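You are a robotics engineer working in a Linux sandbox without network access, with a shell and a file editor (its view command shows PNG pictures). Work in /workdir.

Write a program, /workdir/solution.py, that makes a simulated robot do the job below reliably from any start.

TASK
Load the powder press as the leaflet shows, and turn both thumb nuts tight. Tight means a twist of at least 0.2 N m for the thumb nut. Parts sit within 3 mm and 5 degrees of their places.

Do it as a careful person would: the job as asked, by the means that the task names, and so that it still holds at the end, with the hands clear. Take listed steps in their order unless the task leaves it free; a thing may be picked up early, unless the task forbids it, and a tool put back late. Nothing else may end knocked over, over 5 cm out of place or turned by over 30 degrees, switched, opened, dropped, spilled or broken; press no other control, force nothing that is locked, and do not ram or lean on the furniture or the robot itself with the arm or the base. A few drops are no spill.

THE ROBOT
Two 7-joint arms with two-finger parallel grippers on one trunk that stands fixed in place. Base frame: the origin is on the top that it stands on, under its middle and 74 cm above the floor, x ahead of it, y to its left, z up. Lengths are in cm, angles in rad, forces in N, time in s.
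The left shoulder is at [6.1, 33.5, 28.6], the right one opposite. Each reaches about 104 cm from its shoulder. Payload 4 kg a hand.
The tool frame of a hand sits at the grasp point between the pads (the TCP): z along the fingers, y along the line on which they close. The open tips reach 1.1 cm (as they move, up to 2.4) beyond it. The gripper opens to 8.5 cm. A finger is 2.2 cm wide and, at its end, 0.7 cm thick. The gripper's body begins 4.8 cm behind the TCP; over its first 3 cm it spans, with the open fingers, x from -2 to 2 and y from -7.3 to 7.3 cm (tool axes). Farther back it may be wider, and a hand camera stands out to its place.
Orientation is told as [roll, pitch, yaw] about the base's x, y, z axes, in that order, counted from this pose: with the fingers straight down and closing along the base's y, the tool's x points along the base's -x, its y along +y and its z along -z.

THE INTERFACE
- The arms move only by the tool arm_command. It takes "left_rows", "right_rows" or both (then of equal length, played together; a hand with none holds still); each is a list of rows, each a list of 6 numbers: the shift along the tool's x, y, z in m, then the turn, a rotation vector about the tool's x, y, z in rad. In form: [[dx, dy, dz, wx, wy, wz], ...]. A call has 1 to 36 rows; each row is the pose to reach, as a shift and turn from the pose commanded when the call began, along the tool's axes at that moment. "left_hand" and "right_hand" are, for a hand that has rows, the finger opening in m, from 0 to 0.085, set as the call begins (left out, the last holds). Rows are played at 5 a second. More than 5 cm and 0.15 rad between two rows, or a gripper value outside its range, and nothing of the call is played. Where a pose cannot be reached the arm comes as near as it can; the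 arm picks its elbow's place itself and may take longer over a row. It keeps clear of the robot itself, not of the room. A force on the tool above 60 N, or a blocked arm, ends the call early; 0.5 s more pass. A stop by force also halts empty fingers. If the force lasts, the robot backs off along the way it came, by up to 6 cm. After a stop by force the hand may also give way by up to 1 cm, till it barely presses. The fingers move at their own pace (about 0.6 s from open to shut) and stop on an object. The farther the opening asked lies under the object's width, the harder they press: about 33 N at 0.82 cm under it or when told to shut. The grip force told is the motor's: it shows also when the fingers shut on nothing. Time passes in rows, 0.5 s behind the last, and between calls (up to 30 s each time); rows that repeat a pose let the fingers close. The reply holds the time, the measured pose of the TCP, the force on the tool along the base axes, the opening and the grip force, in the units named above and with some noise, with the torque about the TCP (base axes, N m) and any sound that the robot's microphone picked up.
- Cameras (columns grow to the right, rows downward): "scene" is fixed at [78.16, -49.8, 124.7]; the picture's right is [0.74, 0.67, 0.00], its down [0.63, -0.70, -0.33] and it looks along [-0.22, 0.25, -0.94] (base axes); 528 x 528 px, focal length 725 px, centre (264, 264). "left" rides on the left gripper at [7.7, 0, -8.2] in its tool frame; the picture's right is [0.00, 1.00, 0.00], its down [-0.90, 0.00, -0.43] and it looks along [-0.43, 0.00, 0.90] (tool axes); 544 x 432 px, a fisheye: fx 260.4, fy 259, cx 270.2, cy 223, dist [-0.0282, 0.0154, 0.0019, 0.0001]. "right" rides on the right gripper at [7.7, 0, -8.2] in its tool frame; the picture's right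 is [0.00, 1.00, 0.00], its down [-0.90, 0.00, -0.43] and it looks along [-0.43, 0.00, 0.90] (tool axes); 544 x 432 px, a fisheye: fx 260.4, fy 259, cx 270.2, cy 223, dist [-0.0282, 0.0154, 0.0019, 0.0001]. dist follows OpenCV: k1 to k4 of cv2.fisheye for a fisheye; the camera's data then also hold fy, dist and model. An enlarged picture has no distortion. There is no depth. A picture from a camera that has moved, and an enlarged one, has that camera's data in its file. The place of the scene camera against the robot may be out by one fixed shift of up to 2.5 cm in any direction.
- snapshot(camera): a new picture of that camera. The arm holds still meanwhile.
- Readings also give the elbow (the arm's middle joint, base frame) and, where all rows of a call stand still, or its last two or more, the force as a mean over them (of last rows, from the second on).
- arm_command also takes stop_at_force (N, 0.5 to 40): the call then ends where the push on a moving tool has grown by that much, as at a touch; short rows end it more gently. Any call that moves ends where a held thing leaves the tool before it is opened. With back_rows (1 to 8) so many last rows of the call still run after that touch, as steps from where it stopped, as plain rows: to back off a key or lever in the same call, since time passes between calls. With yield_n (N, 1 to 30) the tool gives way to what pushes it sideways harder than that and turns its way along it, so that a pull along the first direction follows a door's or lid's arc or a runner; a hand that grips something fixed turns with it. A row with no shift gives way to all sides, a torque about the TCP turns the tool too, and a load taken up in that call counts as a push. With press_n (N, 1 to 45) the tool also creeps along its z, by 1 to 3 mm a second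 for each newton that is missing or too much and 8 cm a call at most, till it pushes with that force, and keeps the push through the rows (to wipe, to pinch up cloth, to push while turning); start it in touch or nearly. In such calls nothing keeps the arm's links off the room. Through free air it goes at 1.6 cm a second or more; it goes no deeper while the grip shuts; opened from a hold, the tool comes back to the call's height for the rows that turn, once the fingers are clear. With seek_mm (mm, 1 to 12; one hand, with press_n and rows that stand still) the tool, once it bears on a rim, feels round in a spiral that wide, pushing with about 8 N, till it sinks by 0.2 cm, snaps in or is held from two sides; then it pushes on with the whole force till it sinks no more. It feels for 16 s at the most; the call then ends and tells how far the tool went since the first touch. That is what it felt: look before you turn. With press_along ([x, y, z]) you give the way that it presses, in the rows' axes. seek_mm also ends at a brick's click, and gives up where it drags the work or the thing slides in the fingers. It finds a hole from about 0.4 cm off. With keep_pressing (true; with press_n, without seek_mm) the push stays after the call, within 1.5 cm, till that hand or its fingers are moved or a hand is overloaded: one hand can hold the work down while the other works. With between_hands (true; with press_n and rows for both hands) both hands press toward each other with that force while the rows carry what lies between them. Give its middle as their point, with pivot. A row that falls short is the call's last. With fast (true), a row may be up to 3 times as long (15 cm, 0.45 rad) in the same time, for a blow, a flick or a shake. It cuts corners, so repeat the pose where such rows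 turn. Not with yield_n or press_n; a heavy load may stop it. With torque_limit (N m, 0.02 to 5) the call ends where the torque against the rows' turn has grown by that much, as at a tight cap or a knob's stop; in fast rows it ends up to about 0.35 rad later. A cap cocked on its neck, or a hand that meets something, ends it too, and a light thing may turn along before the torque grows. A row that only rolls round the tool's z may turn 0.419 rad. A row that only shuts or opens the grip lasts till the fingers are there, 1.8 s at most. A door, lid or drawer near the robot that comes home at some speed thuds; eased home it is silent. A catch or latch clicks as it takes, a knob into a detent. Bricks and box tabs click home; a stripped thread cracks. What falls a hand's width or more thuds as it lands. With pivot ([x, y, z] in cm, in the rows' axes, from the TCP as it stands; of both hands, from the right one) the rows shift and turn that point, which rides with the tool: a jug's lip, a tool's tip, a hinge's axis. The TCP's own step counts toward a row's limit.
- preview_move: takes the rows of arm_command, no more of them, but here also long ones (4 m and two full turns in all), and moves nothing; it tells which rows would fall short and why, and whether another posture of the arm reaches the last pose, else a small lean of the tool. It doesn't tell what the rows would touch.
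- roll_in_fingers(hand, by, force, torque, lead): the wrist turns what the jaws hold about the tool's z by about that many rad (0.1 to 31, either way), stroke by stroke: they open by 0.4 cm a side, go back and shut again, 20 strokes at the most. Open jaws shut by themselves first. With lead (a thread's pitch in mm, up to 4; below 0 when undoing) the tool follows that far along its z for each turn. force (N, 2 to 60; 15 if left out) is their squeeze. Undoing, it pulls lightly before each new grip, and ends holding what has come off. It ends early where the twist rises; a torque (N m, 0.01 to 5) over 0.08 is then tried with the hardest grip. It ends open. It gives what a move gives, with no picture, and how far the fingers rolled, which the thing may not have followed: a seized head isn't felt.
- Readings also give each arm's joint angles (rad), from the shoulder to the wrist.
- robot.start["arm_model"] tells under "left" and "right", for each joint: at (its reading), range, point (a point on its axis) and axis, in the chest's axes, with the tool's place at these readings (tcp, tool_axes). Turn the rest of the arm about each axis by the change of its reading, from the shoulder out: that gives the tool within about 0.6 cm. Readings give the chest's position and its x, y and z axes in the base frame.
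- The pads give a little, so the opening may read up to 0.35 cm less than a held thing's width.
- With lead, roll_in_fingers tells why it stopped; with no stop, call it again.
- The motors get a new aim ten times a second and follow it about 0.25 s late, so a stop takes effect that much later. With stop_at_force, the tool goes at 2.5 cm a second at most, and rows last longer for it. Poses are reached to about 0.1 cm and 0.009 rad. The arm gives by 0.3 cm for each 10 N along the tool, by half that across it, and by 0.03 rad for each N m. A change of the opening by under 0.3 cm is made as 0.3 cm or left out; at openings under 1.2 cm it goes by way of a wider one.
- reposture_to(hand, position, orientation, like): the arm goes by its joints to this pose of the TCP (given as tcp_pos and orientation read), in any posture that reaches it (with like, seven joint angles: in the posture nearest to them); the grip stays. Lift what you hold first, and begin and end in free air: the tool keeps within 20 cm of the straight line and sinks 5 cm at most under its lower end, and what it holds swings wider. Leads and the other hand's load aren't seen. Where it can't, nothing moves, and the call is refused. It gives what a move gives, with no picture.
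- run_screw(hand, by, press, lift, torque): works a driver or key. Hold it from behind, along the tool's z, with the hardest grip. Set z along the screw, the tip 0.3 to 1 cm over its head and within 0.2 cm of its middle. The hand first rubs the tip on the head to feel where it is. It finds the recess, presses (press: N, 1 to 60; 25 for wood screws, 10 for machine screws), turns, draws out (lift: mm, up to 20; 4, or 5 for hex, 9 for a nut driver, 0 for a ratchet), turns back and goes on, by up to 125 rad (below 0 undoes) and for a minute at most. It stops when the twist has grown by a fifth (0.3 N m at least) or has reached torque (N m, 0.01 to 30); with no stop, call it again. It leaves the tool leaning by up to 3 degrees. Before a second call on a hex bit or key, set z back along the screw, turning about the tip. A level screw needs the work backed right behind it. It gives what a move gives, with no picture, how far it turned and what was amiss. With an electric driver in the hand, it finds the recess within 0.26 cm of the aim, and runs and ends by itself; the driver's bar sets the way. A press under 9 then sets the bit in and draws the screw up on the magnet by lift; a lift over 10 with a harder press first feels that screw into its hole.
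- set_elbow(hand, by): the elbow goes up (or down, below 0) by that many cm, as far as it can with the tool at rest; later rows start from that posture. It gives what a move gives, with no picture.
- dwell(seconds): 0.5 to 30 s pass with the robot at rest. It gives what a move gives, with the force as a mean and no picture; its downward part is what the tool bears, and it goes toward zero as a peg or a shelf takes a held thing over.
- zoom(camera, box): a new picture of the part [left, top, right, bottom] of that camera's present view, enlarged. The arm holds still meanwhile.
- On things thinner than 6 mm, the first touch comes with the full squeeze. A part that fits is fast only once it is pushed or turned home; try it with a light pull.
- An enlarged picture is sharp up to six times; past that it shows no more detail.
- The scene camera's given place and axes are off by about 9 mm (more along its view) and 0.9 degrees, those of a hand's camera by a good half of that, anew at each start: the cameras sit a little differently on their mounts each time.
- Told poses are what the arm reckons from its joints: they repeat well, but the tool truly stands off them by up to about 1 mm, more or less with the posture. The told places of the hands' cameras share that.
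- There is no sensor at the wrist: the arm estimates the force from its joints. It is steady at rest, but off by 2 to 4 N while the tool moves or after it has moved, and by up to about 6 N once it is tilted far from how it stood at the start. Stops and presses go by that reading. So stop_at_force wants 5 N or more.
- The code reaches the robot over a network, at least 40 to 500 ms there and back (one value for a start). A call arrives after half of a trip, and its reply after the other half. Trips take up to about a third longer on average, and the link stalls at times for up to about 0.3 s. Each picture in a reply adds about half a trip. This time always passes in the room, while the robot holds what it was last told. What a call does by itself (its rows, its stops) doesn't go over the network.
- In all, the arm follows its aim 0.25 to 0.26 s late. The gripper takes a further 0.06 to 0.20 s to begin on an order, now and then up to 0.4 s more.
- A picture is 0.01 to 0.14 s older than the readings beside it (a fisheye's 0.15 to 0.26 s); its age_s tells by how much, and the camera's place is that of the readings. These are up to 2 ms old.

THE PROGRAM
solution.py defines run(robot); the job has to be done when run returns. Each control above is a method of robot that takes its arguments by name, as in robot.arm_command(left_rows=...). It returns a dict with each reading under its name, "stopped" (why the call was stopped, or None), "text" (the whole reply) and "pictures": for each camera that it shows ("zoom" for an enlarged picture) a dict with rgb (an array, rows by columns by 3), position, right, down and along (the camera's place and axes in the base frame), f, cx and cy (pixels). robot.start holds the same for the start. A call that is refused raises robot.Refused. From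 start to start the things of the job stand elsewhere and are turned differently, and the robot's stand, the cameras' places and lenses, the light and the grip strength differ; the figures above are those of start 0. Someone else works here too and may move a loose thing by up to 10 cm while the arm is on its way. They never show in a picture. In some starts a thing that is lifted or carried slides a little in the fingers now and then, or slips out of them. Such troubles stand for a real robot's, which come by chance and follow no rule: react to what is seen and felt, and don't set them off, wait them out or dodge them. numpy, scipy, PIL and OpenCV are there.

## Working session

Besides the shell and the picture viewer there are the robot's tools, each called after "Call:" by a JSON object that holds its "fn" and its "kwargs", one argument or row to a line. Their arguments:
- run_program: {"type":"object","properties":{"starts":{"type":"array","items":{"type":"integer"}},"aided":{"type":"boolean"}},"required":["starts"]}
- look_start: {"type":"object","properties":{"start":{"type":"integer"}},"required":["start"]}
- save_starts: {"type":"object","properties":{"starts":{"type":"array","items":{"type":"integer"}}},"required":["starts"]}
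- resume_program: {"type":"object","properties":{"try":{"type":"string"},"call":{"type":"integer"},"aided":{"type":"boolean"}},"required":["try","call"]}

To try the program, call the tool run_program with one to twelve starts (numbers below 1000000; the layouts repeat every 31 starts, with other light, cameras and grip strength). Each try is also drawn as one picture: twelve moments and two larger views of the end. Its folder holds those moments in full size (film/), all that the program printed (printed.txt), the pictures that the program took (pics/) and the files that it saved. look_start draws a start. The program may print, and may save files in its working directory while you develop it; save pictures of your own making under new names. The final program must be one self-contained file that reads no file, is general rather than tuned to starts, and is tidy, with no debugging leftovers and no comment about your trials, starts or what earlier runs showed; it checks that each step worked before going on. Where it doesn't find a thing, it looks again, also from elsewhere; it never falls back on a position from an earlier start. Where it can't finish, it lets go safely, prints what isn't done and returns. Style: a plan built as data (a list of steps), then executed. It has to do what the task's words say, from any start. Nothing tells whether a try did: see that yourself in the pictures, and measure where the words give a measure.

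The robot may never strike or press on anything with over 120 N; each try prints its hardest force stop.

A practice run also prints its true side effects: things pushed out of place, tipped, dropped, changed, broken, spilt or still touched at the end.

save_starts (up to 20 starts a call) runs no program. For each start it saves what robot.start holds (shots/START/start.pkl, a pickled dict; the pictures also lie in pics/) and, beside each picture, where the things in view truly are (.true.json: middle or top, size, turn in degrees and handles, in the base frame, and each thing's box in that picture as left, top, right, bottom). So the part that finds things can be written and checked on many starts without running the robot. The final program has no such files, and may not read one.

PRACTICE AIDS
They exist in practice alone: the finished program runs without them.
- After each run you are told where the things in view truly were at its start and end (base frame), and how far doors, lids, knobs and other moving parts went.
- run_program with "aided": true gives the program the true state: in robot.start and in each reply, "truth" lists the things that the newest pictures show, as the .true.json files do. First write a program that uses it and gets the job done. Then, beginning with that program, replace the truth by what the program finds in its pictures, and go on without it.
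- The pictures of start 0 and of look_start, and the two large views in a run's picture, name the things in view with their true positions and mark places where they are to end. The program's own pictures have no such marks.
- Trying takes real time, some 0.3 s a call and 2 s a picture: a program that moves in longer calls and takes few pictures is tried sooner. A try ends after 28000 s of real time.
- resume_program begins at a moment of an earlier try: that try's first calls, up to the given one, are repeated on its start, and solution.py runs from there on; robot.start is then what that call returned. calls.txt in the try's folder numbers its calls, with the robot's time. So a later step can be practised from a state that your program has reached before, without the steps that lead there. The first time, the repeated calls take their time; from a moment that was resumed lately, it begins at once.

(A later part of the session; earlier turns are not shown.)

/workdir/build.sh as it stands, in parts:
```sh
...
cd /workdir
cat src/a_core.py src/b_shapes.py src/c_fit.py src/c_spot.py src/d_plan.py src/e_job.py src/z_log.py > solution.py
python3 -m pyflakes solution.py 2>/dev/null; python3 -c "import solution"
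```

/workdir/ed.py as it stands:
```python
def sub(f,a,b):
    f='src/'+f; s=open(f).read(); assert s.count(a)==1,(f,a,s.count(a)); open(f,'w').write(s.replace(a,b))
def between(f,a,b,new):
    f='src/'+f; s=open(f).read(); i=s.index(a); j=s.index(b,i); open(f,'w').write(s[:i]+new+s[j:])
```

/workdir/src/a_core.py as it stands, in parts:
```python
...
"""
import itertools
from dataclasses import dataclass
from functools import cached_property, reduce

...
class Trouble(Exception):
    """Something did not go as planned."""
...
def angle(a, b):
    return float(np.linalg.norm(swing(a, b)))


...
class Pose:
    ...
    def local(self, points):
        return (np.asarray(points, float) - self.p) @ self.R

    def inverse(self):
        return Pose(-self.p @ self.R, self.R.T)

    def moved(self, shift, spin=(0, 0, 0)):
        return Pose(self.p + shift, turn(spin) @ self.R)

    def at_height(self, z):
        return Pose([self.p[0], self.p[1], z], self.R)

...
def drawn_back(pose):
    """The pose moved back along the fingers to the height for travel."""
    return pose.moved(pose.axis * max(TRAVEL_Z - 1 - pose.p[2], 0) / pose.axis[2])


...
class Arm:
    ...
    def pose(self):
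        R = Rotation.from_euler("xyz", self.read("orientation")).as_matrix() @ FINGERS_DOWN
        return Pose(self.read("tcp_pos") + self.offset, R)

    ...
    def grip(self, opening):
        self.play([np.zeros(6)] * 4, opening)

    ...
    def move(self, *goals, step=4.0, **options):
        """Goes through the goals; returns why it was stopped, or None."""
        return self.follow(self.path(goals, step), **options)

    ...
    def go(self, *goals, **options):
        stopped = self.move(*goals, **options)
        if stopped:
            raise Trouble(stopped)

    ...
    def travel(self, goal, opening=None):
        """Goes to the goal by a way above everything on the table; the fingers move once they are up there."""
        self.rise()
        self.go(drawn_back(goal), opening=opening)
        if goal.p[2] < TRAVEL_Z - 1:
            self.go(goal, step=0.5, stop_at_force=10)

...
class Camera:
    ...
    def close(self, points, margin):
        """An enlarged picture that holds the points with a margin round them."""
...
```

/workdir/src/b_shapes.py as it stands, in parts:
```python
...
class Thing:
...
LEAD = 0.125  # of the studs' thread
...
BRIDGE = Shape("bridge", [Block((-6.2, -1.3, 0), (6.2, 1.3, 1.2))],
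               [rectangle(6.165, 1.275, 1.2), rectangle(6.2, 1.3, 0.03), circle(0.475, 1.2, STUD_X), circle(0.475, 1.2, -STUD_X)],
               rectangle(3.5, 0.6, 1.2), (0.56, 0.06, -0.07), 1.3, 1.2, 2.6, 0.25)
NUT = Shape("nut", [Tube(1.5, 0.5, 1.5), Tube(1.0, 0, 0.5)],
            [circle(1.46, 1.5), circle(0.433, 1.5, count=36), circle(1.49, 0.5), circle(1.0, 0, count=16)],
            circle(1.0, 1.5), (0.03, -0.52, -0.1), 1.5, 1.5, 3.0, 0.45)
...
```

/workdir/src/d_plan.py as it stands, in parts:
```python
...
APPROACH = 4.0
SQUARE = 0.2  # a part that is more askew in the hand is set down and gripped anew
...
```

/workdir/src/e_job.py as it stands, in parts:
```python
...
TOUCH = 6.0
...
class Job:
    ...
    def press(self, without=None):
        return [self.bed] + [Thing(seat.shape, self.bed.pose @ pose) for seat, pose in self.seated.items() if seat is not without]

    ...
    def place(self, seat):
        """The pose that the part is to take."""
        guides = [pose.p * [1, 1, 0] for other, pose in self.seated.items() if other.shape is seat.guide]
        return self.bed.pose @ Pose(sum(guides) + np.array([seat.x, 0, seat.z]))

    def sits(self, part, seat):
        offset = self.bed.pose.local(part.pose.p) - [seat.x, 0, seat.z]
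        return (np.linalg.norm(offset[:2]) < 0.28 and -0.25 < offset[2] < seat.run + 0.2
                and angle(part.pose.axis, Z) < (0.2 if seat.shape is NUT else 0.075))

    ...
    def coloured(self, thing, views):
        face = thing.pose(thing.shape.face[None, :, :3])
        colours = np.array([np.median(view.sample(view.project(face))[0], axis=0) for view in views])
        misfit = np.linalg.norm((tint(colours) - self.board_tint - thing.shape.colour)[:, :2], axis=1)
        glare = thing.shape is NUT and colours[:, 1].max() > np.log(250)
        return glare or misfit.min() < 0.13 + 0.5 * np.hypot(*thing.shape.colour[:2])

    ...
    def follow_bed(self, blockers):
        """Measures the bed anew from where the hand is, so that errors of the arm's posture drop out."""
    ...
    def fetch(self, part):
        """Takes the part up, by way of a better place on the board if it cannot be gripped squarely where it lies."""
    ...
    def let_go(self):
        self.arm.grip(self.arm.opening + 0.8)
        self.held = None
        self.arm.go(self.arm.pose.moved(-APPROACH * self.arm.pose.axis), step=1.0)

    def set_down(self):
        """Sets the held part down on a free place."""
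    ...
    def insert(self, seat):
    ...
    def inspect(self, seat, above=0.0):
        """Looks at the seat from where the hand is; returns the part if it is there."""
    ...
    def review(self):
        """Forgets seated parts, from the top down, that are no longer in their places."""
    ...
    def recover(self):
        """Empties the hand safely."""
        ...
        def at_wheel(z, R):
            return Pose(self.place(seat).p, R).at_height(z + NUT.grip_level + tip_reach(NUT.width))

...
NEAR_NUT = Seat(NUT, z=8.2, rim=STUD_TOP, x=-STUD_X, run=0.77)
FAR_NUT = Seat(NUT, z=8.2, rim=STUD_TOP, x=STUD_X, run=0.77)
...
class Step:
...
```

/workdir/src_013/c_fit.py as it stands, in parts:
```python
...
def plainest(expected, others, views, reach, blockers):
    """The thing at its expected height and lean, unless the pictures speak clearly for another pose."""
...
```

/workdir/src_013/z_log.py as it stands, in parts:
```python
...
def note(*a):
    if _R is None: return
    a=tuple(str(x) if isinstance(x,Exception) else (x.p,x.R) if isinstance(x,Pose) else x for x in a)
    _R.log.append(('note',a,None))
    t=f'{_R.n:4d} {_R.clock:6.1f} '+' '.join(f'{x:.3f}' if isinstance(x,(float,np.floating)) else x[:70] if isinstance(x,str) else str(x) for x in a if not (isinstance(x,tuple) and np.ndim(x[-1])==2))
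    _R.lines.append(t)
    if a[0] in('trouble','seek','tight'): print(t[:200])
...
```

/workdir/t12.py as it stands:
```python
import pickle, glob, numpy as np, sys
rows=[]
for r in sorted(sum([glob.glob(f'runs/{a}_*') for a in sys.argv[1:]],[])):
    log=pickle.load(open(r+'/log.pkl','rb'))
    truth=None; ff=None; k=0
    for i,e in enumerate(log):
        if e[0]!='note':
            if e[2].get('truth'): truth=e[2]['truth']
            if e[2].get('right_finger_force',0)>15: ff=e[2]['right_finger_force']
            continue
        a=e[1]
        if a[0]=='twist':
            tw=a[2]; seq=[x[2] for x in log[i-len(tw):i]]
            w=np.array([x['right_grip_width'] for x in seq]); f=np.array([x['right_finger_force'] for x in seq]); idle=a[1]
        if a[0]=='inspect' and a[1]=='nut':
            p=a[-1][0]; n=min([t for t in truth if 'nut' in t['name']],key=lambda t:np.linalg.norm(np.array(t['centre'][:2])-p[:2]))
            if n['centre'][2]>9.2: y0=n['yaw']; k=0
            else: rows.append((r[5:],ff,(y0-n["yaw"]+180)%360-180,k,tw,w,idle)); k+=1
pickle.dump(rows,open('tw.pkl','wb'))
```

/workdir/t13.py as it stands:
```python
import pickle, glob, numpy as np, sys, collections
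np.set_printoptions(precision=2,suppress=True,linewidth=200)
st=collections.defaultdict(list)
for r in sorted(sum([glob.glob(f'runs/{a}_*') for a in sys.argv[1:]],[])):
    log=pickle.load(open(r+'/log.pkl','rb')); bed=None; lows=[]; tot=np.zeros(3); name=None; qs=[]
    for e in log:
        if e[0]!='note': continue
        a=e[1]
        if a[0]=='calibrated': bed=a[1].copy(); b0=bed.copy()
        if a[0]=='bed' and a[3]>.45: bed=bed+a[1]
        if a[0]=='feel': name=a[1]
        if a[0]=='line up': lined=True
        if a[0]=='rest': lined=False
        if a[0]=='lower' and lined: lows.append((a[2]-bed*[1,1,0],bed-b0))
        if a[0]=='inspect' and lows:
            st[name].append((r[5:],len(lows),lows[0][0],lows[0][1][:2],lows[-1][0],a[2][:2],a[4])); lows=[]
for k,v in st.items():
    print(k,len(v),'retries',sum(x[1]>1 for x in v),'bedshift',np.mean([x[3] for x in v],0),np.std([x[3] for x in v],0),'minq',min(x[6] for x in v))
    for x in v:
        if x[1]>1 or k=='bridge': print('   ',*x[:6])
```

```bash
cd /workdir; cat src/e_job.py src/z_log.py
```

```text
# ---------------------------------------------------------------- the job

ATTEMPTS = 7
SURE_TWIST, AMPLE_TWIST = 0.25, 0.45  # N m as read; tight is 0.2
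HOVER = 0.4
TOUCH = 6.0
SLIDE = 1.0  # how far a carried part may sink in the fingers


@dataclass(eq=False)
class Seat:
    """Where a part belongs, in the bed's frame."""
    shape: Shape
    z: float  # of its underside once it is seated
    rim: float  # the height at which it enters its seat
    x: float = 0.0
    guide: Shape = None  # the seated part that centres it
    ledge: float = 0.0  # the height at which the fingertips would land
    run: float = 0.0  # how far it has to be screwed down from where it first rests
    yaw: float = PI - 0.5  # of the hand, so that no stud hides the seat


class Job:
    def __init__(self, robot):
        self.robot = robot
        self.arm = Arm(robot, "right")
        self.camera = Camera(robot, self.arm)
        self.bed = self.frame = None  # the bed has some play in its brackets; the frame is that of the board
        self.seated = {}  # seat -> the part's pose in the bed's frame
        self.tried = set()  # seats that have been worked on
        self.failed = []  # the hand's axes in grips that did not hold
        self.loose = []  # the room that the loose parts take up
        self.board_tint = np.zeros(3)
        self.held = self.grasp = None  # the shape in the hand, and its pose in the tool frame

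    # ------------------------------------------------------------ what is known

    def press(self, without=None):
        return [self.bed] + [Thing(seat.shape, self.bed.pose @ pose) for seat, pose in self.seated.items() if seat is not without]

    def obstacles(self):
        return self.press() + self.loose + [Thing(FITTINGS, self.frame), leaflet_room(self.frame)]

    def surroundings(self):
        return self.obstacles() + [Thing(GROUND, self.frame)]

    def place(self, seat):
        """The pose that the part is to take."""
        guides = [pose.p * [1, 1, 0] for other, pose in self.seated.items() if other.shape is seat.guide]
        return self.bed.pose @ Pose(sum(guides) + np.array([seat.x, 0, seat.z]))

    def sits(self, part, seat):
        offset = self.bed.pose.local(part.pose.p) - [seat.x, 0, seat.z]
        return (np.linalg.norm(offset[:2]) < 0.28 and -0.25 < offset[2] < seat.run + 0.2
                and angle(part.pose.axis, Z) < (0.2 if seat.shape is NUT else 0.075))

    # ------------------------------------------------------------ looking

    def survey(self, poses):
        overviews = []
        for pose in poses:
            self.arm.travel(pose, opening=OPEN)
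            overviews.append(Overview(self.camera.wide()))
        self.board_tint = np.median([overview.board for overview in overviews], axis=0)
        return overviews

    def coloured(self, thing, views):
        face = thing.pose(thing.shape.face[None, :, :3])
        colours = np.array([np.median(view.sample(view.project(face))[0], axis=0) for view in views])
        misfit = np.linalg.norm((tint(colours) - self.board_tint - thing.shape.colour)[:, :2], axis=1)
        glare = thing.shape is NUT and colours[:, 1].max() > np.log(250)
        return glare or misfit.min() < 0.13 + 0.5 * np.hypot(*thing.shape.colour[:2])

    def measure(self, guess):
        """Looks at a place from two sides; returns the thing if it is there."""
        target, views = guess.middle, []
        shift = min(0, self.bed.pose.p[1] + 8 - target[1])
        for sideways in sorted((shift - 5, shift + 5), key=lambda y: abs(target[1] + y - self.arm.pose.p[1])):
            self.arm.travel(viewpoint(target, sideways), opening=OPEN)
            views.append(self.camera.close(guess.span, 4.2))
        thing, quality = locate(leanings(guess), views, 2.5, self.press())
        note("measure", guess.shape.name, thing.pose.p, angle(thing.pose.axis, Z), quality, self.coloured(thing, views), thing.pose)
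        if quality > 0.45 and thing.middle[2] > 0.2 and self.coloured(thing, views):
            return thing
        return None

    def find(self, shape):
        """Finds a loose part, looking again from elsewhere if need be."""
        for poses in SURVEYS:
            overviews = self.survey(poses)
            spots = {kind: spot(overviews, kind, self.press()) for kind in PARTS}
            loose = [thing for kind in PARTS for _, thing in
                     spots[kind][:1 + (kind is NUT) - sum(seat.shape is kind for seat in self.seated)]]
            for _, guess in spots[shape][:3]:
                part = self.measure(guess)
                if part and all(np.linalg.norm(part.middle - other.middle) > 1 for other in self.press() if other.shape is shape):
                    self.loose = [keep_out(thing) for thing in loose if np.linalg.norm((thing.middle - part.middle)[:2]) > 2.2]
                    return part
        raise Trouble("it is nowhere to be seen")

    def follow_bed(self, blockers):
        """Measures the bed anew from where the hand is, so that errors of the arm's posture drop out."""
        view = self.camera.close(self.bed.span, 1.8)
        blockers = self.press()[1:] + blockers
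        for reaches, enough in (((3, 2, 2), 0.75), ((8, 5, 3, 2, 2), 0.45)):
            bed = refine(self.bed, [view], reaches, blockers, np.array([1, 1, 0.004, 1e-4, 1e-4, 0.01]))
            note("bed", bed.pose.p - self.bed.pose.p, bed.pose.heading, agreement(bed, [view], blockers), reaches)
            if agreement(bed, [view], blockers) > enough:
                self.bed = bed
                return

    def feel(self):
        """Measures how the part lies in the hand, and returns it."""
        if self.arm.opening < self.held.width - 0.6:
            raise Trouble("it slipped out of the fingers")
        guess = Thing(self.held, self.arm.pose @ self.grasp)
        view = self.camera.close(guess.span, self.held.radius + 1.3)
        ray = unit(guess.middle - view.camera.p)
        guesses = [Thing(self.held, guess.pose.moved(ray * depth, view.tool.R[:, 1] * pitch))
                   for depth in (0, 0.5, -0.5) for pitch in (0, 0.2, -0.2)]
        part, quality = plainest(guess, guesses, [view], 1.0, self.press())
        before, self.grasp = self.grasp, view.tool.inverse() @ part.pose
        note("feel", self.held.name, self.grasp.p, self.grasp.axis, self.grasp.p - before.p, quality, self.arm.opening, part.pose)
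        if quality < 0.4:
            self.grasp = before
            raise Trouble("it cannot be made out in the hand")
        return part

    # ------------------------------------------------------------ handling

    def pick(self, part):
        shape, arm = part.shape, self.arm
        grip = choose_grip(part, self.surroundings(), self.failed)
        note("grip", shape.name, grip.tool.p, yaw_and_lean(grip.tool.R), grip.opening, grip.cost)
        arm.travel(grip.tool.moved(-APPROACH * grip.tool.axis), opening=grip.opening)
        view = self.camera.close(part.span, shape.radius + 1.3)
        seen = refine(part, [view], (10, 6, 4, 3), self.press(), np.array([1, 1, 0.003, 1e-4, 1e-4, 0.1]), part.pose)
        quality = agreement(seen, [view], self.press())
        note("last look", seen.pose.p - part.pose.p, quality)
        if quality < 0.4 or np.linalg.norm(seen.middle - part.middle) > 0.3:
            raise Trouble("it is no longer where it was")
        self.failed.append(grip.tool.R)
        arm.go(grip.tool.moved(seen.middle - part.middle), step=0.45, stop_at_force=8)
        arm.grip(0)
        self.held, self.grasp = shape, arm.pose.inverse() @ seen.pose
        self.grasp.p[1] -= self.grasp(shape.height / 2 * Z)[1]
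        self.feel()
        arm.go(arm.pose.moved(2.2 * Z), step=1.0)
        self.failed.clear()
        self.feel()

    def fetch(self, part):
        """Takes the part up, by way of a better place on the board if it cannot be gripped squarely where it lies."""
        for _ in range(4):
            self.pick(part)
            if self.held_squarely():
                return
            self.set_down()
            part = self.find(part.shape)
        raise Trouble("it cannot be gripped squarely")

    def held_squarely(self):
        return angle(self.grasp.axis, -Z) < SQUARE and (self.held is BRIDGE or abs(self.grasp.p[0]) < 0.6)

    def carry(self, goal):
        """Carries the held part to a place straight above the goal, no higher than it has to."""
        here, obstacles = self.arm.pose, self.surroundings()
        cloud = np.r_[hand_cloud(self.arm.opening), part_cloud(self.held, self.grasp),
                      part_cloud(self.held, self.grasp.moved(SLIDE * Z))]
        gates = [[]] + [[Pose(self.frame([x, y, 0]), goal.R)] for y in (-8, 7) for x in (0, -9, 9)]
        ways = [raised([here, *self.arm.path([pose.at_height(here.p[2]) for pose in (*gate, goal)], 1.5)],
                       goal.p[2] + SLIDE + 0.3, cloud, obstacles) for gate in gates]
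        if not any(ways):
            raise Trouble("there is no clear way")
        way = min(filter(None, ways), key=lambda way: way[-1].p[2] + 0.08 * len(way))
        note("carry", ways.index(way), np.array([pose.p[2] for pose in way[::2]]))
        stopped = self.arm.follow(self.arm.path(way[:1], 2.0) + way[1:] + way[-1:])
        if stopped:
            raise Trouble(stopped)

    def lower(self, z):
        """Lowers the held part till it touches, or its underside is at that height. Returns the height reached."""
        tool = self.arm.pose
        stopped = self.arm.move(tool.moved((z - (tool @ self.grasp).p[2]) * Z), step=0.15, stop_at_force=TOUCH)
        note("lower", z, (self.arm.pose @ self.grasp).p, stopped, self.arm.read("contact_force"))
        if self.arm.opening < self.held.width - 0.6:
            raise Trouble("it slipped out of the fingers")
        return (self.arm.pose @ self.grasp).p[2]

    def let_go(self):
        self.arm.grip(self.arm.opening + 0.8)
        self.held = None
        self.arm.go(self.arm.pose.moved(-APPROACH * self.arm.pose.axis), step=1.0)

    def set_down(self):
        """Sets the held part down on a free place."""
        rest = choose_rest(self.held, self.arm.pose, self.grasp, self.arm.opening, self.frame, self.obstacles())
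        note("rest", rest.p, yaw_and_lean(rest.R))
        self.carry(rest)
        if not self.arm.move(rest.moved(SLIDE * Z), step=0.45, stop_at_force=TOUCH):
            self.lower((rest @ self.grasp).p[2] - 0.6)
        self.let_go()

    def aim(self, seat, tool):
        """The tool's pose, turned little from the one given, with which the held part hovers over its seat."""
        place = self.place(seat)
        R = levelled(tool, tool @ self.grasp, place.heading if self.held is BRIDGE else None)
        return Pose(place.at_height(seat.rim + HOVER).p - R @ self.grasp.p, R)

    def line_up(self, seat):
        for _ in range(5):
            self.follow_bed([self.feel()])
            tool = self.arm.pose
            goal = self.aim(seat, tool)
            off = np.abs(Thing(self.held, goal @ self.grasp).span - Thing(self.held, tool @ self.grasp).span).max()
            note("line up", goal.p - tool.p, off)
            if not self.held_squarely():
                raise Trouble("it has turned in the fingers")
            stopped = self.arm.move(goal, step=0.45, stop_at_force=8)
            if off < 0.15 and not stopped:
                return
        raise Trouble("it does not line up with its seat")

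    def insert(self, seat):
        self.carry(self.aim(seat, Pose(R=hand_axes(seat.yaw))))
        for attempt in range(3):
            self.line_up(seat)
            tips = self.grasp.local(hand_cloud(self.arm.opening)[:, :3])[:, 2].min()
            depth = max(seat.z + seat.run, seat.ledge - tips)
            enough = depth + np.clip((seat.rim - depth) / 2, 0.15, 0.3)
            height = self.lower(depth - 0.3)
            if height > enough and attempt:
                self.arm.play([np.zeros(6)] * 4, press_n=8, seek_mm=3)
                note("seek", self.arm.reply["stopped"], (self.arm.pose @ self.grasp).p)
                height = (self.arm.pose @ self.grasp).p[2]
            if height < enough:
                return
            self.arm.go(self.arm.pose.moved((seat.rim + HOVER - height) * Z), step=0.5)
        raise Trouble("it does not go into its seat")

    def inspect(self, seat, above=0.0):
        """Looks at the seat from where the hand is; returns the part if it is there."""
        self.follow_bed([Thing(seat.shape, self.place(seat).moved(above * Z))])
        guess = Thing(seat.shape, self.place(seat).moved(above * Z))
        view = self.camera.close(guess.span, seat.shape.radius + 1.3)
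        others = [Thing(seat.shape, guess.pose.moved(z * Z)) for z in (0.4, 0.8)]
        part, quality = plainest(guess, others, [view], 0.8, self.press(without=seat))
        note("inspect", seat.shape.name, self.bed.pose.local(part.pose.p), part.pose.axis, quality, self.coloured(part, [view]), part.pose)
        return part if quality > 0.45 and self.coloured(part, [view]) else None

    def review(self):
        """Forgets seated parts, from the top down, that are no longer in their places."""
        while self.seated:
            seat, pose = self.seated.popitem()
            part = self.measure(Thing(seat.shape, self.bed.pose @ pose))
            if part and self.sits(part, seat):
                self.seated[seat] = pose
                return

    def recover(self):
        """Empties the hand safely."""
        if self.held and self.arm.opening > self.held.width - 0.6:
            try:
                self.arm.move(self.arm.pose.moved(Z), step=0.5)
                self.set_down()
            except Trouble:
                self.arm.move(self.arm.pose.at_height(2.5), step=0.4, stop_at_force=TOUCH)
                self.arm.grip(self.arm.opening + 0.8)
        self.held = None
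        self.arm.move(drawn_back(self.arm.pose.moved(-3 * self.arm.pose.axis)), step=1.0)

    # ------------------------------------------------------------ the steps

    def make_room(self):
        left = Arm(self.robot, "left")
        left.go(left.pose.at_height(41), Pose([52, 18, 42], left.pose.R))
        self.arm.reposture()

    def find_press(self):
        for poses in SURVEYS:
            for _, guess in spot(self.survey(poses), BED)[:2]:
                views = []
                for x, y, z, yaw in CALIBRATION_VIEWS:
                    self.arm.travel(Pose(guess.pose.p * [1, 1, 0] + [x, y, z], hand_axes(yaw)))
                    views.append(self.camera.close(np.r_[guess.span, guess.pose([[x, 0, STUD_TOP] for x in (-STUD_X, STUD_X)])], 2.4))
                bed, error = calibrate(Thing(BED, guess.pose.at_height(0)), views)
                note("calibrated", bed.pose.p, turn_of(bed.pose.R), error.p, turn_of(error.R), np.array([agreement(bed, [v]) for v in views]))
                if agreement(bed, views) > 0.55:
                    self.bed, self.frame, self.camera.error = bed, bed.pose, error
                    return
        raise Trouble("the press is nowhere to be seen")

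    def load(self, seat):
        part = self.measure(Thing(seat.shape, self.place(seat))) if seat in self.tried else None
        if seat in self.tried and not part:
            count = len(self.seated)
            self.review()
            if len(self.seated) < count:
                raise Trouble("a part beneath it has left its place")
        self.tried.add(seat)
        part = part or self.find(seat.shape)
        if not self.sits(part, seat):
            self.fetch(part)
            self.insert(seat)
            self.let_go()
            part = self.inspect(seat, seat.run)
        if not part or not self.sits(part, seat):
            raise Trouble("it does not sit in its place")
        self.seated[seat] = self.bed.pose.inverse() @ part.pose

    def twist(self):
        """Turns the nut on with the hardest grip, till the twist is ample or the fingers have long been slipping.
        Returns the greatest twist that the nut bore, as a mean of three readings, since single ones wander."""
        def torque_after(spin):
            self.arm.play([[0, 0, 0, 0, 0, spin]])
            return self.arm.read("ft_torque")[2]

        idle = np.mean([torque_after(spin) for spin in [0.14] * 6 + [-0.14] * 6])
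        self.arm.grip(0)
        readings, greatest = [], 0.0
        while len(readings) < 26 and greatest < AMPLE_TWIST:
            readings.append(torque_after(0.05) - idle)
            greatest = max(greatest, sum(readings[-3:]) / 3)
        note("twist", idle, np.array(readings))
        return greatest

    def tighten(self, seat):
        def at_wheel(z, R):
            return Pose(self.place(seat).p, R).at_height(z + NUT.grip_level + tip_reach(NUT.width))

        arm, free = self.arm, NUT.width + 1.0
        z, R = self.seated[seat].p[2], hand_axes(seat.yaw)
        arm.travel(at_wheel(z + APPROACH, R), opening=free)
        arm.go(at_wheel(z, R), step=0.45, stop_at_force=8)
        for _ in range(4):
            stopped = arm.call("roll_in_fingers", hand="right", by=31, force=20, torque=0.25, lead=10 * LEAD)
            note("roll", stopped, arm.reply["fingers rolled"], arm.pose.p, yaw_and_lean(arm.pose.R))
            z = max(z - arm.reply["fingers rolled"] * LEAD / (2 * PI), seat.z)
            if stopped:
                break
            arm.go(at_wheel(z, R))
        arm.go(at_wheel(z, R), opening=free)
        twist = self.twist()
        self.let_go()
        part = self.inspect(seat)
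        if not part or not self.sits(part, seat):
            del self.seated[seat]
            raise Trouble("the nut is not on its stud")
        self.seated[seat] = self.bed.pose.inverse() @ part.pose
        note("tight", twist, self.seated[seat].p)
        gap = self.seated[seat].p[2] - seat.z
        if twist < SURE_TWIST or gap > 0.2:
            raise Trouble(f"the nut stands {gap:.1f} cm above the bridge and bore {twist:.2f} N m")

    def withdraw(self):
        self.arm.travel(Pose(self.bed.pose([0, -12, 24]), hand_axes(PI)), opening=OPEN)


NEAR_NUT = Seat(NUT, z=8.2, rim=STUD_TOP, x=-STUD_X, run=0.77)
FAR_NUT = Seat(NUT, z=8.2, rim=STUD_TOP, x=STUD_X, run=0.77)


@dataclass(eq=False)
class Step:
    title: str
    action: callable
    seat: Seat = None


STEPS = [
    Step("make room to work", Job.make_room),
    Step("find the press", Job.find_press),
    Step("put the pan into the recess", Job.load, Seat(PAN, z=2.3, rim=BED_TOP, ledge=BED_TOP)),
    Step("put the ring over the pan", Job.load, Seat(RING, z=BED_TOP, rim=3.3, guide=PAN)),
    Step("put the tile into the ring", Job.load, Seat(TILE, z=3.3, rim=4.6, guide=RING, ledge=4.6)),
    Step("put the plunger on the tile", Job.load, Seat(PLUNGER, z=4.5, rim=4.6, guide=RING)),
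    Step("put the bridge over the studs", Job.load, Seat(BRIDGE, z=SHOULDER_TOP, rim=STUD_TOP, yaw=PI)),
    Step("put the first nut on its stud", Job.load, NEAR_NUT),
    Step("turn the first nut tight", Job.tighten, NEAR_NUT),
    Step("put the second nut on its stud", Job.load, FAR_NUT),
    Step("turn the second nut tight", Job.tighten, FAR_NUT),
    Step("take the hand clear", Job.withdraw),
]


def run(robot):
    """Takes the first step that is not done, till none is left. A step counts as undone once its part leaves its seat."""
    job, done, failures = Job(robot), [], []
    while len(done) < len(STEPS):
        step = next(step for step in STEPS if step not in done)
        note("step", step.title)
        try:
            step.action(job, *filter(None, [step.seat]))
            done.append(step)
        except (Trouble, robot.Refused) as trouble:
            note("trouble", step.title, trouble)
            job.recover()
            done = [other for other in done if other.seat is None or other.seat in job.seated]
            failures.append(step)
            if failures.count(step) == ATTEMPTS:
                print(f"Could not {step.title}: {trouble}.")
                print("Not done: " + "; ".join(other.title for other in STEPS if other not in done) + ".")
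                return
    print("The press is loaded and both nuts are tight.")


import pickle as _pk, traceback as _tb
np.set_printoptions(precision=3,suppress=True,linewidth=200)
class _Log:
    def __init__(s, robot):
        s._r=robot; s.start=robot.start; s.Refused=robot.Refused; s.log=[('start',{},s._slim(robot.start))]; s.clock=0; s.n=0; s.lines=[]
    def _slim(s,o):
        o=dict(o)
        if o.get('pictures'):
            o['pictures']={c:{k:(cv2.imencode('.png',v)[1] if k=='rgb' else v) for k,v in p.items()} for c,p in o['pictures'].items()}
        return o
    def __getattr__(s,n):
        def f(**k):
            o=getattr(s._r,n)(**k); s.log.append((n,k,s._slim(o))); s.clock=o.get('clock',s.clock); s.n+=1; return o
        return f
_R=None
def note(*a):
    if _R is None: return
    a=tuple(str(x) if isinstance(x,Exception) else (x.p,x.R) if isinstance(x,Pose) else x for x in a)
    _R.log.append(('note',a,None))
    t=f'{_R.n:4d} {_R.clock:6.1f} '+' '.join(f'{x:.3f}' if isinstance(x,(float,np.floating)) else x[:70] if isinstance(x,str) else str(x) for x in a if not (isinstance(x,tuple) and np.ndim(x[-1])==2))
    _R.lines.append(t)
    if a[0] in('trouble','seek','tight'): print(t[:200])
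_run=run
def run(robot):
    global _R
    _R=_Log(robot)
    try: _run(_R)
    except Exception: _tb.print_exc(); print(_tb.format_exc()[-1500:])
    finally:
        _pk.dump(_R.log,open('log.pkl','wb')); open('notes.txt','w').write('\n'.join(_R.lines)+'\n')
```

```bash
cd /workdir; grep -h trouble runs/016_*/notes.txt; echo; grep -H "tight\|seek" runs/016_*/notes.txt | grep -v step | cut -c1-120; python3 t12.py 016 | tail -30; python3 t13.py 016 | tail -30
```

```text
 268  482.4 trouble put the first nut on its stud stopped in row 11 (right hand): the held thing left the tool; the comm
 135  215.9 trouble put the tile into the ring it is no longer where it was
 224  301.4 trouble put the bridge over the studs stopped in row 4 (right hand): the held thing left the tool; the comma
 397  683.9 trouble put the second nut on its stud stopped in row 4 (right hand): the held thing left the tool; the comma

runs/016_start100/notes.txt: 336  604.6 tight 0.347 [-4.62  -0.059  8.2  ]
runs/016_start100/notes.txt: 431  878.5 tight 0.335 [ 4.583 -0.063  8.2  ]
runs/016_start101/notes.txt: 336  664.4 tight 0.297 [-4.606 -0.068  8.2  ]
runs/016_start101/notes.txt: 429  954.3 tight 0.364 [ 4.589 -0.068  8.2  ]
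runs/016_start105/notes.txt: 315  655.2 tight 0.472 [-4.593  0.048  8.2  ]
runs/016_start105/notes.txt: 408  948.1 tight 0.372 [4.555 0.011 8.2  ]
runs/016_start106/notes.txt: 336  672.1 tight 0.446 [-4.619 -0.042  8.2  ]
runs/016_start106/notes.txt: 466 1034.3 tight 0.476 [ 4.623 -0.038  8.2  ]
runs/016_start109/notes.txt: 336  683.3 tight 0.352 [-4.621 -0.074  8.2  ]
runs/016_start109/notes.txt: 429  980.4 tight 0.349 [ 4.581 -0.062  8.2  ]
runs/016_start110/notes.txt: 336  647.0 tight 0.404 [-4.585 -0.076  8.2  ]
runs/016_start110/notes.txt: 429  933.0 tight 0.385 [ 4.606 -0.008  8.2  ]
runs/016_start111/notes.txt: 354  788.1 tight 0.467 [-4.586 -0.013  8.2  ]
runs/016_start111/notes.txt: 432 1078.0 tight 0.452 [ 4.629 -0.05   8.2  ]
runs/016_start114/notes.txt: 336  603.6 tight 0.358 [-4.591 -0.071  8.2  ]
runs/016_start114/notes.txt: 429  879.0 tight 0.393 [ 4.605 -0.051  8.2  ]
runs/016_start116/notes.txt: 331  665.5 tight 0.521 [-4.603 -0.06   8.2  ]
runs/016_start116/notes.txt: 420  949.5 tight 0.455 [ 4.614 -0.058  8.2  ]
runs/016_start117/notes.txt: 383  766.3 tight 0.478 [-4.59 -0.06  8.2 ]
runs/016_start117/notes.txt: 456 1037.8 tight 0.497 [ 4.635 -0.041  8.2  ]
runs/016_start94/notes.txt: 336  625.0 tight 0.316 [-4.594 -0.064  8.2  ]
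runs/016_start94/notes.txt: 461  955.9 tight 0.264 [ 4.603 -0.066  8.2  ]
runs/016_start96/notes.txt: 373  650.5 tight 0.413 [-4.604 -0.039  8.2  ]
runs/016_start96/notes.txt: 503  971.7 tight 0.446 [ 4.608 -0.057  8.2  ]
pan 12 retries 0 bedshift [0.01 0.01] [0.02 0.01] minq 0.9393956189519339
ring 12 retries 0 bedshift [0. 0.] [0.02 0.01] minq 0.767453366300278
tile 12 retries 0 bedshift [0.   0.01] [0.01 0.01] minq 0.8343049502271316
plunger 12 retries 0 bedshift [0.01 0.  ] [0.02 0.01] minq 0.7180285473125492
bridge 12 retries 0 bedshift [ 0.03 -0.  ] [0.04 0.01] minq 0.8002048267104759
    016_start100 1 [0.   0.03 7.04] [ 0.06 -0.02] [0.   0.03 7.04] [ 0.01 -0.  ]
    016_start101 1 [0.04 0.   6.98] [ 0.07 -0.02] [0.04 0.   6.98] [ 0.02 -0.05]
    016_start105 1 [0.05 0.03 6.98] [ 0.01 -0.  ] [0.05 0.03 6.98] [0.06 0.06]
    016_start106 1 [0.02 0.   7.09] [ 0.07 -0.  ] [0.02 0.   7.09] [-0.03  0.02]
    016_start109 1 [0.07 0.05 7.  ] [-0.04  0.  ] [0.07 0.05 7.  ] [0.05 0.06]
    016_start110 1 [ 0.01 -0.01  6.99] [ 0.01 -0.01] [ 0.01 -0.01  6.99] [0.   0.01]
    016_start111 1 [ 0.11 -0.01  7.07] [0.02 0.  ] [ 0.11 -0.01  7.07] [-0.01 -0.03]
    016_start114 1 [0.01 0.06 6.97] [0.08 0.01] [0.01 0.06 6.97] [-0.01  0.05]
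    016_start116 1 [0.1  0.03 7.08] [-0.02  0.02] [0.1  0.03 7.08] [0.   0.05]
    016_start117 1 [0.02 0.06 7.09] [-0.02  0.01] [0.02 0.06 7.09] [-0.01  0.01]
    016_start94 1 [-0.04  0.02  6.96] [0.1  0.01] [-0.04  0.02  6.96] [ 0. -0.]
    016_start96 1 [ 0.01 -0.01  7.  ] [-0.01 -0.01] [ 0.01 -0.01  7.  ] [0.02 0.01]
nut 24 retries 0 bedshift [-0.02 -0.01] [0.03 0.03] minq 0.8062525589247508
```

View /workdir/start0/pics/000_scene.png

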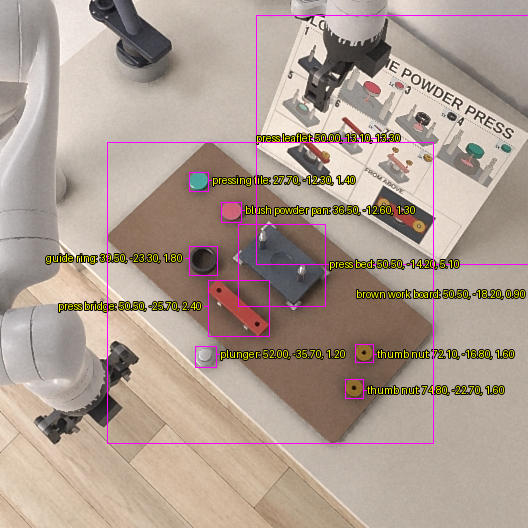

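```bash
cd /workdir; ls pics | head -80; ls runs | head -30; ls runs/001*/pics | head -20; cat t12.py; cat ed.py
```

```text
all0.png
all1.png
all2.png
f.png
g_bridge.png
g_nut.png
g_pan.png
g_plunger.png
g_ring.png
g_tile.png
m1.png
m2.png
003_start0
004_start0
005_start0
006_start0
007_start0
008_start0
009_start20
009_start22
009_start25
009_start26
009_start4
009_start9
010_start32
010_start33
010_start36
010_start41
010_start42
010_start44
010_start46
010_start47
010_start50
010_start52
010_start60
010_start61
011_start0
011_start22
011_start25
011_start4
012_start0
012_start10
import pickle, glob, numpy as np, sys
rows=[]
for r in sorted(sum([glob.glob(f'runs/{a}_*') for a in sys.argv[1:]],[])):
    log=pickle.load(open(r+'/log.pkl','rb'))
    truth=None; ff=None; k=0
    for i,e in enumerate(log):
        if e[0]!='note':
            if e[2].get('truth'): truth=e[2]['truth']
            if e[2].get('right_finger_force',0)>15: ff=e[2]['right_finger_force']
            continue
        a=e[1]
        if a[0]=='twist':
            tw=a[2]; seq=[x[2] for x in log[i-len(tw):i]]
            w=np.array([x['right_grip_width'] for x in seq]); f=np.array([x['right_finger_force'] for x in seq]); idle=a[1]
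        if a[0]=='inspect' and a[1]=='nut':
            p=a[-1][0]; n=min([t for t in truth if 'nut' in t['name']],key=lambda t:np.linalg.norm(np.array(t['centre'][:2])-p[:2]))
            if n['centre'][2]>9.2: y0=n['yaw']; k=0
            else: rows.append((r[5:],ff,(y0-n["yaw"]+180)%360-180,k,tw,w,idle)); k+=1
pickle.dump(rows,open('tw.pkl','wb'))
def sub(f,a,b):
    f='src/'+f; s=open(f).read(); assert s.count(a)==1,(f,a,s.count(a)); open(f,'w').write(s.replace(a,b))
def between(f,a,b,new):
    f='src/'+f; s=open(f).read(); i=s.index(a); j=s.index(b,i); open(f,'w').write(s[:i]+new+s[j:])ls: cannot access 'runs/001*/pics': No such file or directory
```

```bash
cd /workdir; python3 - <<'E'
import cv2
im=cv2.imread('start0/pics/000_scene.png')
c=im[10:270,250:528]
cv2.imwrite('pics/leaf.png',cv2.resize(c,None,fx=4,fy=4,interpolation=cv2.INTER_CUBIC))
E
ls shots | head -40; ls runs/003_start0 runs/003_start0/pics | head -40
```

```text
0
1
10
11
12
13
14
15
16
17
18
19
2
20
21
22
23
24
25
26
27
28
29
3
30
4
5
6
7
8
9
runs/003_start0:
calls.txt
film
film.png
pics
printed.txt
solution.py

runs/003_start0/pics:
000_left.json
000_left.png
000_right.json
000_right.png
000_scene.json
000_scene.png
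002_scene.json
002_scene.png
003_zoom.json
003_zoom.png
005_right.json
005_right.png
006_zoom.json
006_zoom.png
007_zoom.json
007_zoom.png
008_zoom.json
008_zoom.png
009_zoom.json
009_zoom.png
010_zoom.json
010_zoom.png
014_right.json
014_right.png
015_zoom.json
015_zoom.png
017_right.json
017_right.png
018_zoom.json
018_zoom.png
020_right.json
```

View /workdir/start0/pics/000_left.png

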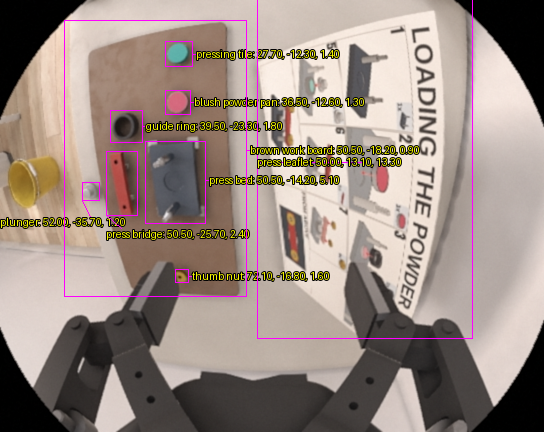

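```bash
cd /workdir; python3 - <<'E'
import cv2,numpy as np,glob
fs=sorted(glob.glob('runs/003_start0/pics/*zoom.png'))[:6]
ims=[cv2.resize(cv2.imread(f),(520,520)) for f in fs]
cv2.imwrite('pics/m1.png',np.vstack([np.hstack(ims[:3]),np.hstack(ims[3:])]))
print(fs)
E
```

```text
['runs/003_start0/pics/003_zoom.png', 'runs/003_start0/pics/006_zoom.png', 'runs/003_start0/pics/007_zoom.png', 'runs/003_start0/pics/008_zoom.png', 'runs/003_start0/pics/009_zoom.png', 'runs/003_start0/pics/010_zoom.png']
```

View /workdir/pics/m1.png

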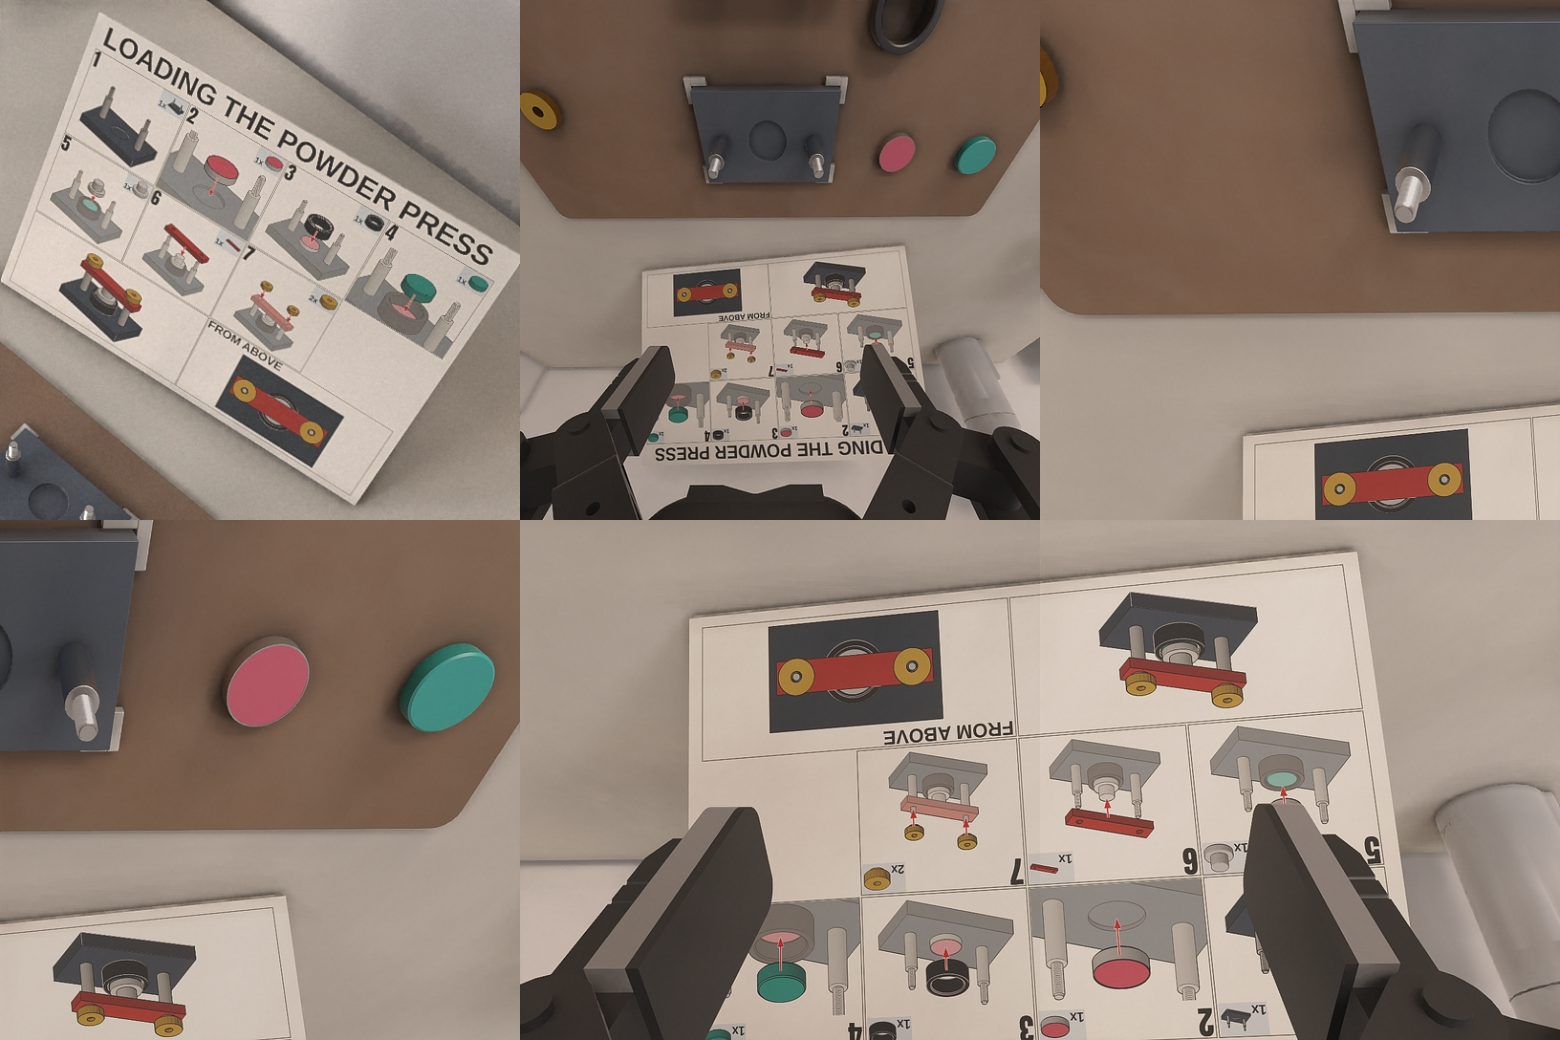

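```bash
cd /workdir; cp -r src src_016; python3 - <<'E'
from ed import *
sub('a_core.py','import itertools\n','import itertools\nfrom contextlib import suppress\n')
sub('e_job.py','''    def sits(self, part, seat):
        offset = self.bed.pose.local(part.pose.p) - [seat.x, 0, seat.z]
        return (np.linalg.norm(offset[:2]) < 0.28 and -0.25 < offset[2] < seat.run + 0.2
                and angle(part.pose.axis, Z) < (0.2 if seat.shape is NUT else 0.075))
''','''    def sits(self, part, seat):
        offset = self.bed.pose.local(part.pose.p) - [seat.x, 0, seat.z]
        return (np.linalg.norm(offset[:2]) < 0.28 and -0.25 < offset[2] < seat.run + 0.2
                and angle(part.pose.axis, Z) < (0.2 if seat.shape is NUT else 0.075))

    def holding(self):
        return self.held is not None and self.arm.opening > self.held.width - 0.6

    def held_squarely(self):
        return angle(self.grasp.axis, -Z) < SQUARE and (self.held is BRIDGE or abs(self.grasp.p[0]) < 0.6)
''')
sub('e_job.py','''        raise Trouble("it cannot be gripped squarely")

    def held_squarely(self):
        return angle(self.grasp.axis, -Z) < SQUARE and (self.held is BRIDGE or abs(self.grasp.p[0]) < 0.6)
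''','''        raise Trouble("it cannot be gripped squarely")
''')
sub('e_job.py','''        """Measures how the part lies in the hand, and returns it."""
        if self.arm.opening < self.held.width - 0.6:''','''        """Measures how the part lies in the hand, and returns it."""
        if not self.holding():''')
sub('e_job.py','''        if self.arm.opening < self.held.width - 0.6:
            raise Trouble("it slipped out of the fingers")
        return (self''','''        if not self.holding():
            raise Trouble("it slipped out of the fingers")
        return (self''')
between('e_job.py','    def inspect(self, seat, above=0.0):','    def review(self):','''    def inspect(self, seat, above=0.0):
        """Looks at the seat from where the hand is, and makes sure that the part sits there."""
        self.seated.pop(seat, None)
        self.follow_bed([Thing(seat.shape, self.place(seat).moved(above * Z))])
        guess = Thing(seat.shape, self.place(seat).moved(above * Z))
        view = self.camera.close(guess.span, seat.shape.radius + 1.3)
        others = [Thing(seat.shape, guess.pose.moved(z * Z)) for z in (0.4, 0.8)]
        part, quality = plainest(guess, others, [view], 0.8, self.press())
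        note("inspect", seat.shape.name, self.bed.pose.local(part.pose.p), part.pose.axis, quality, self.coloured(part, [view]), part.pose)
        if quality < 0.45 or not self.coloured(part, [view]) or not self.sits(part, seat):
            raise Trouble("it does not sit in its place")
        self.seated[seat] = self.bed.pose.inverse() @ part.pose

''')
sub('e_job.py','''    def press(self, without=None):
        return [self.bed] + [Thing(seat.shape, self.bed.pose @ pose) for seat, pose in self.seated.items() if seat is not without]
''','''    def press(self):
        return [self.bed] + [Thing(seat.shape, self.bed.pose @ pose) for seat, pose in self.seated.items()]
''')
between('e_job.py','    def recover(self):','    # ------------------------------------------------------------ the steps','''    def recover(self):
        """Empties the hand, on a free place if it can and else where it is, and takes it up."""
        if self.holding():
            with suppress(Trouble, self.robot.Refused):
                self.arm.move(self.arm.pose.moved(Z), step=0.5)
                self.set_down()
        if self.holding():
            self.arm.move(self.arm.pose.at_height(2.5), step=0.4, stop_at_force=TOUCH)
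            self.arm.grip(self.arm.opening + 0.8)
        self.held = None
        self.arm.move(drawn_back(self.arm.pose.moved(-3 * self.arm.pose.axis)), step=1.0)

''')
sub('e_job.py','''        if not self.sits(part, seat):
            self.fetch(part)
            self.insert(seat)
            self.let_go()
            part = self.inspect(seat, seat.run)
        if not part or not self.sits(part, seat):
            raise Trouble("it does not sit in its place")
        self.seated[seat] = self.bed.pose.inverse() @ part.pose
''','''        if self.sits(part, seat):
            self.seated[seat] = self.bed.pose.inverse() @ part.pose
            return
        self.fetch(part)
        self.insert(seat)
        self.let_go()
        self.inspect(seat, seat.run)
''')
sub('e_job.py','''        arm.travel(at_wheel(z + APPROACH, R), opening=free)
        arm.go(at_wheel(z, R), step=0.45''','''        arm.travel(at_wheel(z + APPROACH, R), opening=free)
        self.inspect(seat, z - seat.z)
        z = self.seated[seat].p[2]
        arm.go(at_wheel(z, R), step=0.45''')
sub('e_job.py','''        part = self.inspect(seat)
        if not part or not self.sits(part, seat):
            del self.seated[seat]
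            raise Trouble("the nut is not on its stud")
        self.seated[seat] = self.bed.pose.inverse() @ part.pose
''','''        self.inspect(seat)
''')
sub('e_job.py','''arm.reply["fingers rolled"] * LEAD''','''arm.reply.get("fingers rolled", 0) * LEAD''')
sub('e_job.py','''    Step("turn the first nut tight", Job.tighten, NEAR_NUT),
    Step("put the second nut on its stud", Job.load, FAR_NUT),
''','''    Step("put the second nut on its stud", Job.load, FAR_NUT),
    Step("turn the first nut tight", Job.tighten, NEAR_NUT),
''')
E
./build.sh; sed -n '/def tighten/,/def withdraw/p' src/e_job.py; grep -A14 "step turn the first" runs/016_start94/notes.txt | cut -c1-260
```

```text
    def tighten(self, seat):
        def at_wheel(z, R):
            return Pose(self.place(seat).p, R).at_height(z + NUT.grip_level + tip_reach(NUT.width))

        arm, free = self.arm, NUT.width + 1.0
        z, R = self.seated[seat].p[2], hand_axes(seat.yaw)
        arm.travel(at_wheel(z + APPROACH, R), opening=free)
        self.inspect(seat, z - seat.z)
        z = self.seated[seat].p[2]
        arm.go(at_wheel(z, R), step=0.45, stop_at_force=8)
        for _ in range(4):
            stopped = arm.call("roll_in_fingers", hand="right", by=31, force=20, torque=0.25, lead=10 * LEAD)
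            note("roll", stopped, arm.reply["fingers rolled"], arm.pose.p, yaw_and_lean(arm.pose.R))
            z = max(z - arm.reply.get("fingers rolled", 0) * LEAD / (2 * PI), seat.z)
            if stopped:
                break
            arm.go(at_wheel(z, R))
        arm.go(at_wheel(z, R), opening=free)
        twist = self.twist()
        self.let_go()
        self.inspect(seat)
        note("tight", twist, self.seated[seat].p)
        gap = self.seated[seat].p[2] - seat.z
        if twist < SURE_TWIST or gap > 0.2:
            raise Trouble(f"the nut stands {gap:.1f} cm above the bridge and bore {twist:.2f} N m")

    def withdraw(self):
 282  401.3 step turn the first nut tight
 285  468.2 roll None 15.359 [ 45.937 -14.246  11.528] (np.float64(6.122195307213753), array([ 0.004, -0.005,  0.   ]))
 288  537.0 roll None 15.359 [ 45.927 -14.256  11.118] (np.float64(6.126185307179586), array([ 0.009, -0.001,  0.   ]))
 291  585.0 roll the twist at the wrist rose to the torque asked for 7.261 [ 45.967 -14.236  10.988] (np.float64(2.4859999999999998), array([ 0.005,  0.007, -0.   ]))
 331  620.2 twist -0.023 [0.043 0.062 0.172 0.163 0.172 0.083 0.172 0.152 0.073 0.073 0.163 0.142 0.323 0.223 0.103 0.193 0.083 0.003 0.202 0.333 0.343 0.273 0.212 0.182 0.142 0.033]
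 335  625.0 bed [-0.019  0.041 -0.   ] -0.006 0.838 (3, 2, 2)
 336  625.0 inspect nut [-4.594 -0.064  8.2  ] [0. 0. 1.] 0.868 True
 336  625.0 tight 0.316 [-4.594 -0.064  8.2  ]
 336  625.0 step put the second nut on its stud
 351  645.2 measure nut [ 51.695 -32.839   0.473] 0.525 0.880 True
 351  645.2 grip nut [ 51.729 -33.673   3.125] (np.float64(1.5707963267948966), array([ 0.263,  0.011, -0.   ])) 4.177 3.985
 355  655.3 last look [ 0.008 -0.05  -0.   ] 0.868
 359  661.3 feel nut [-0.109  0.02   2.736] [ 0.258 -0.018 -0.966] [ 0.018  0.013 -0.009] 0.826 2.960
 362  665.0 feel nut [-0.099  0.001  2.723] [ 0.257 -0.005 -0.966] [ 0.01  -0.02  -0.013] 0.780 2.960
 362  665.0 rest [ 58.557 -28.623   3.459] (np.float64(1.5656689595280033), array([-0.26 , -0.004,  0.   ]))
```

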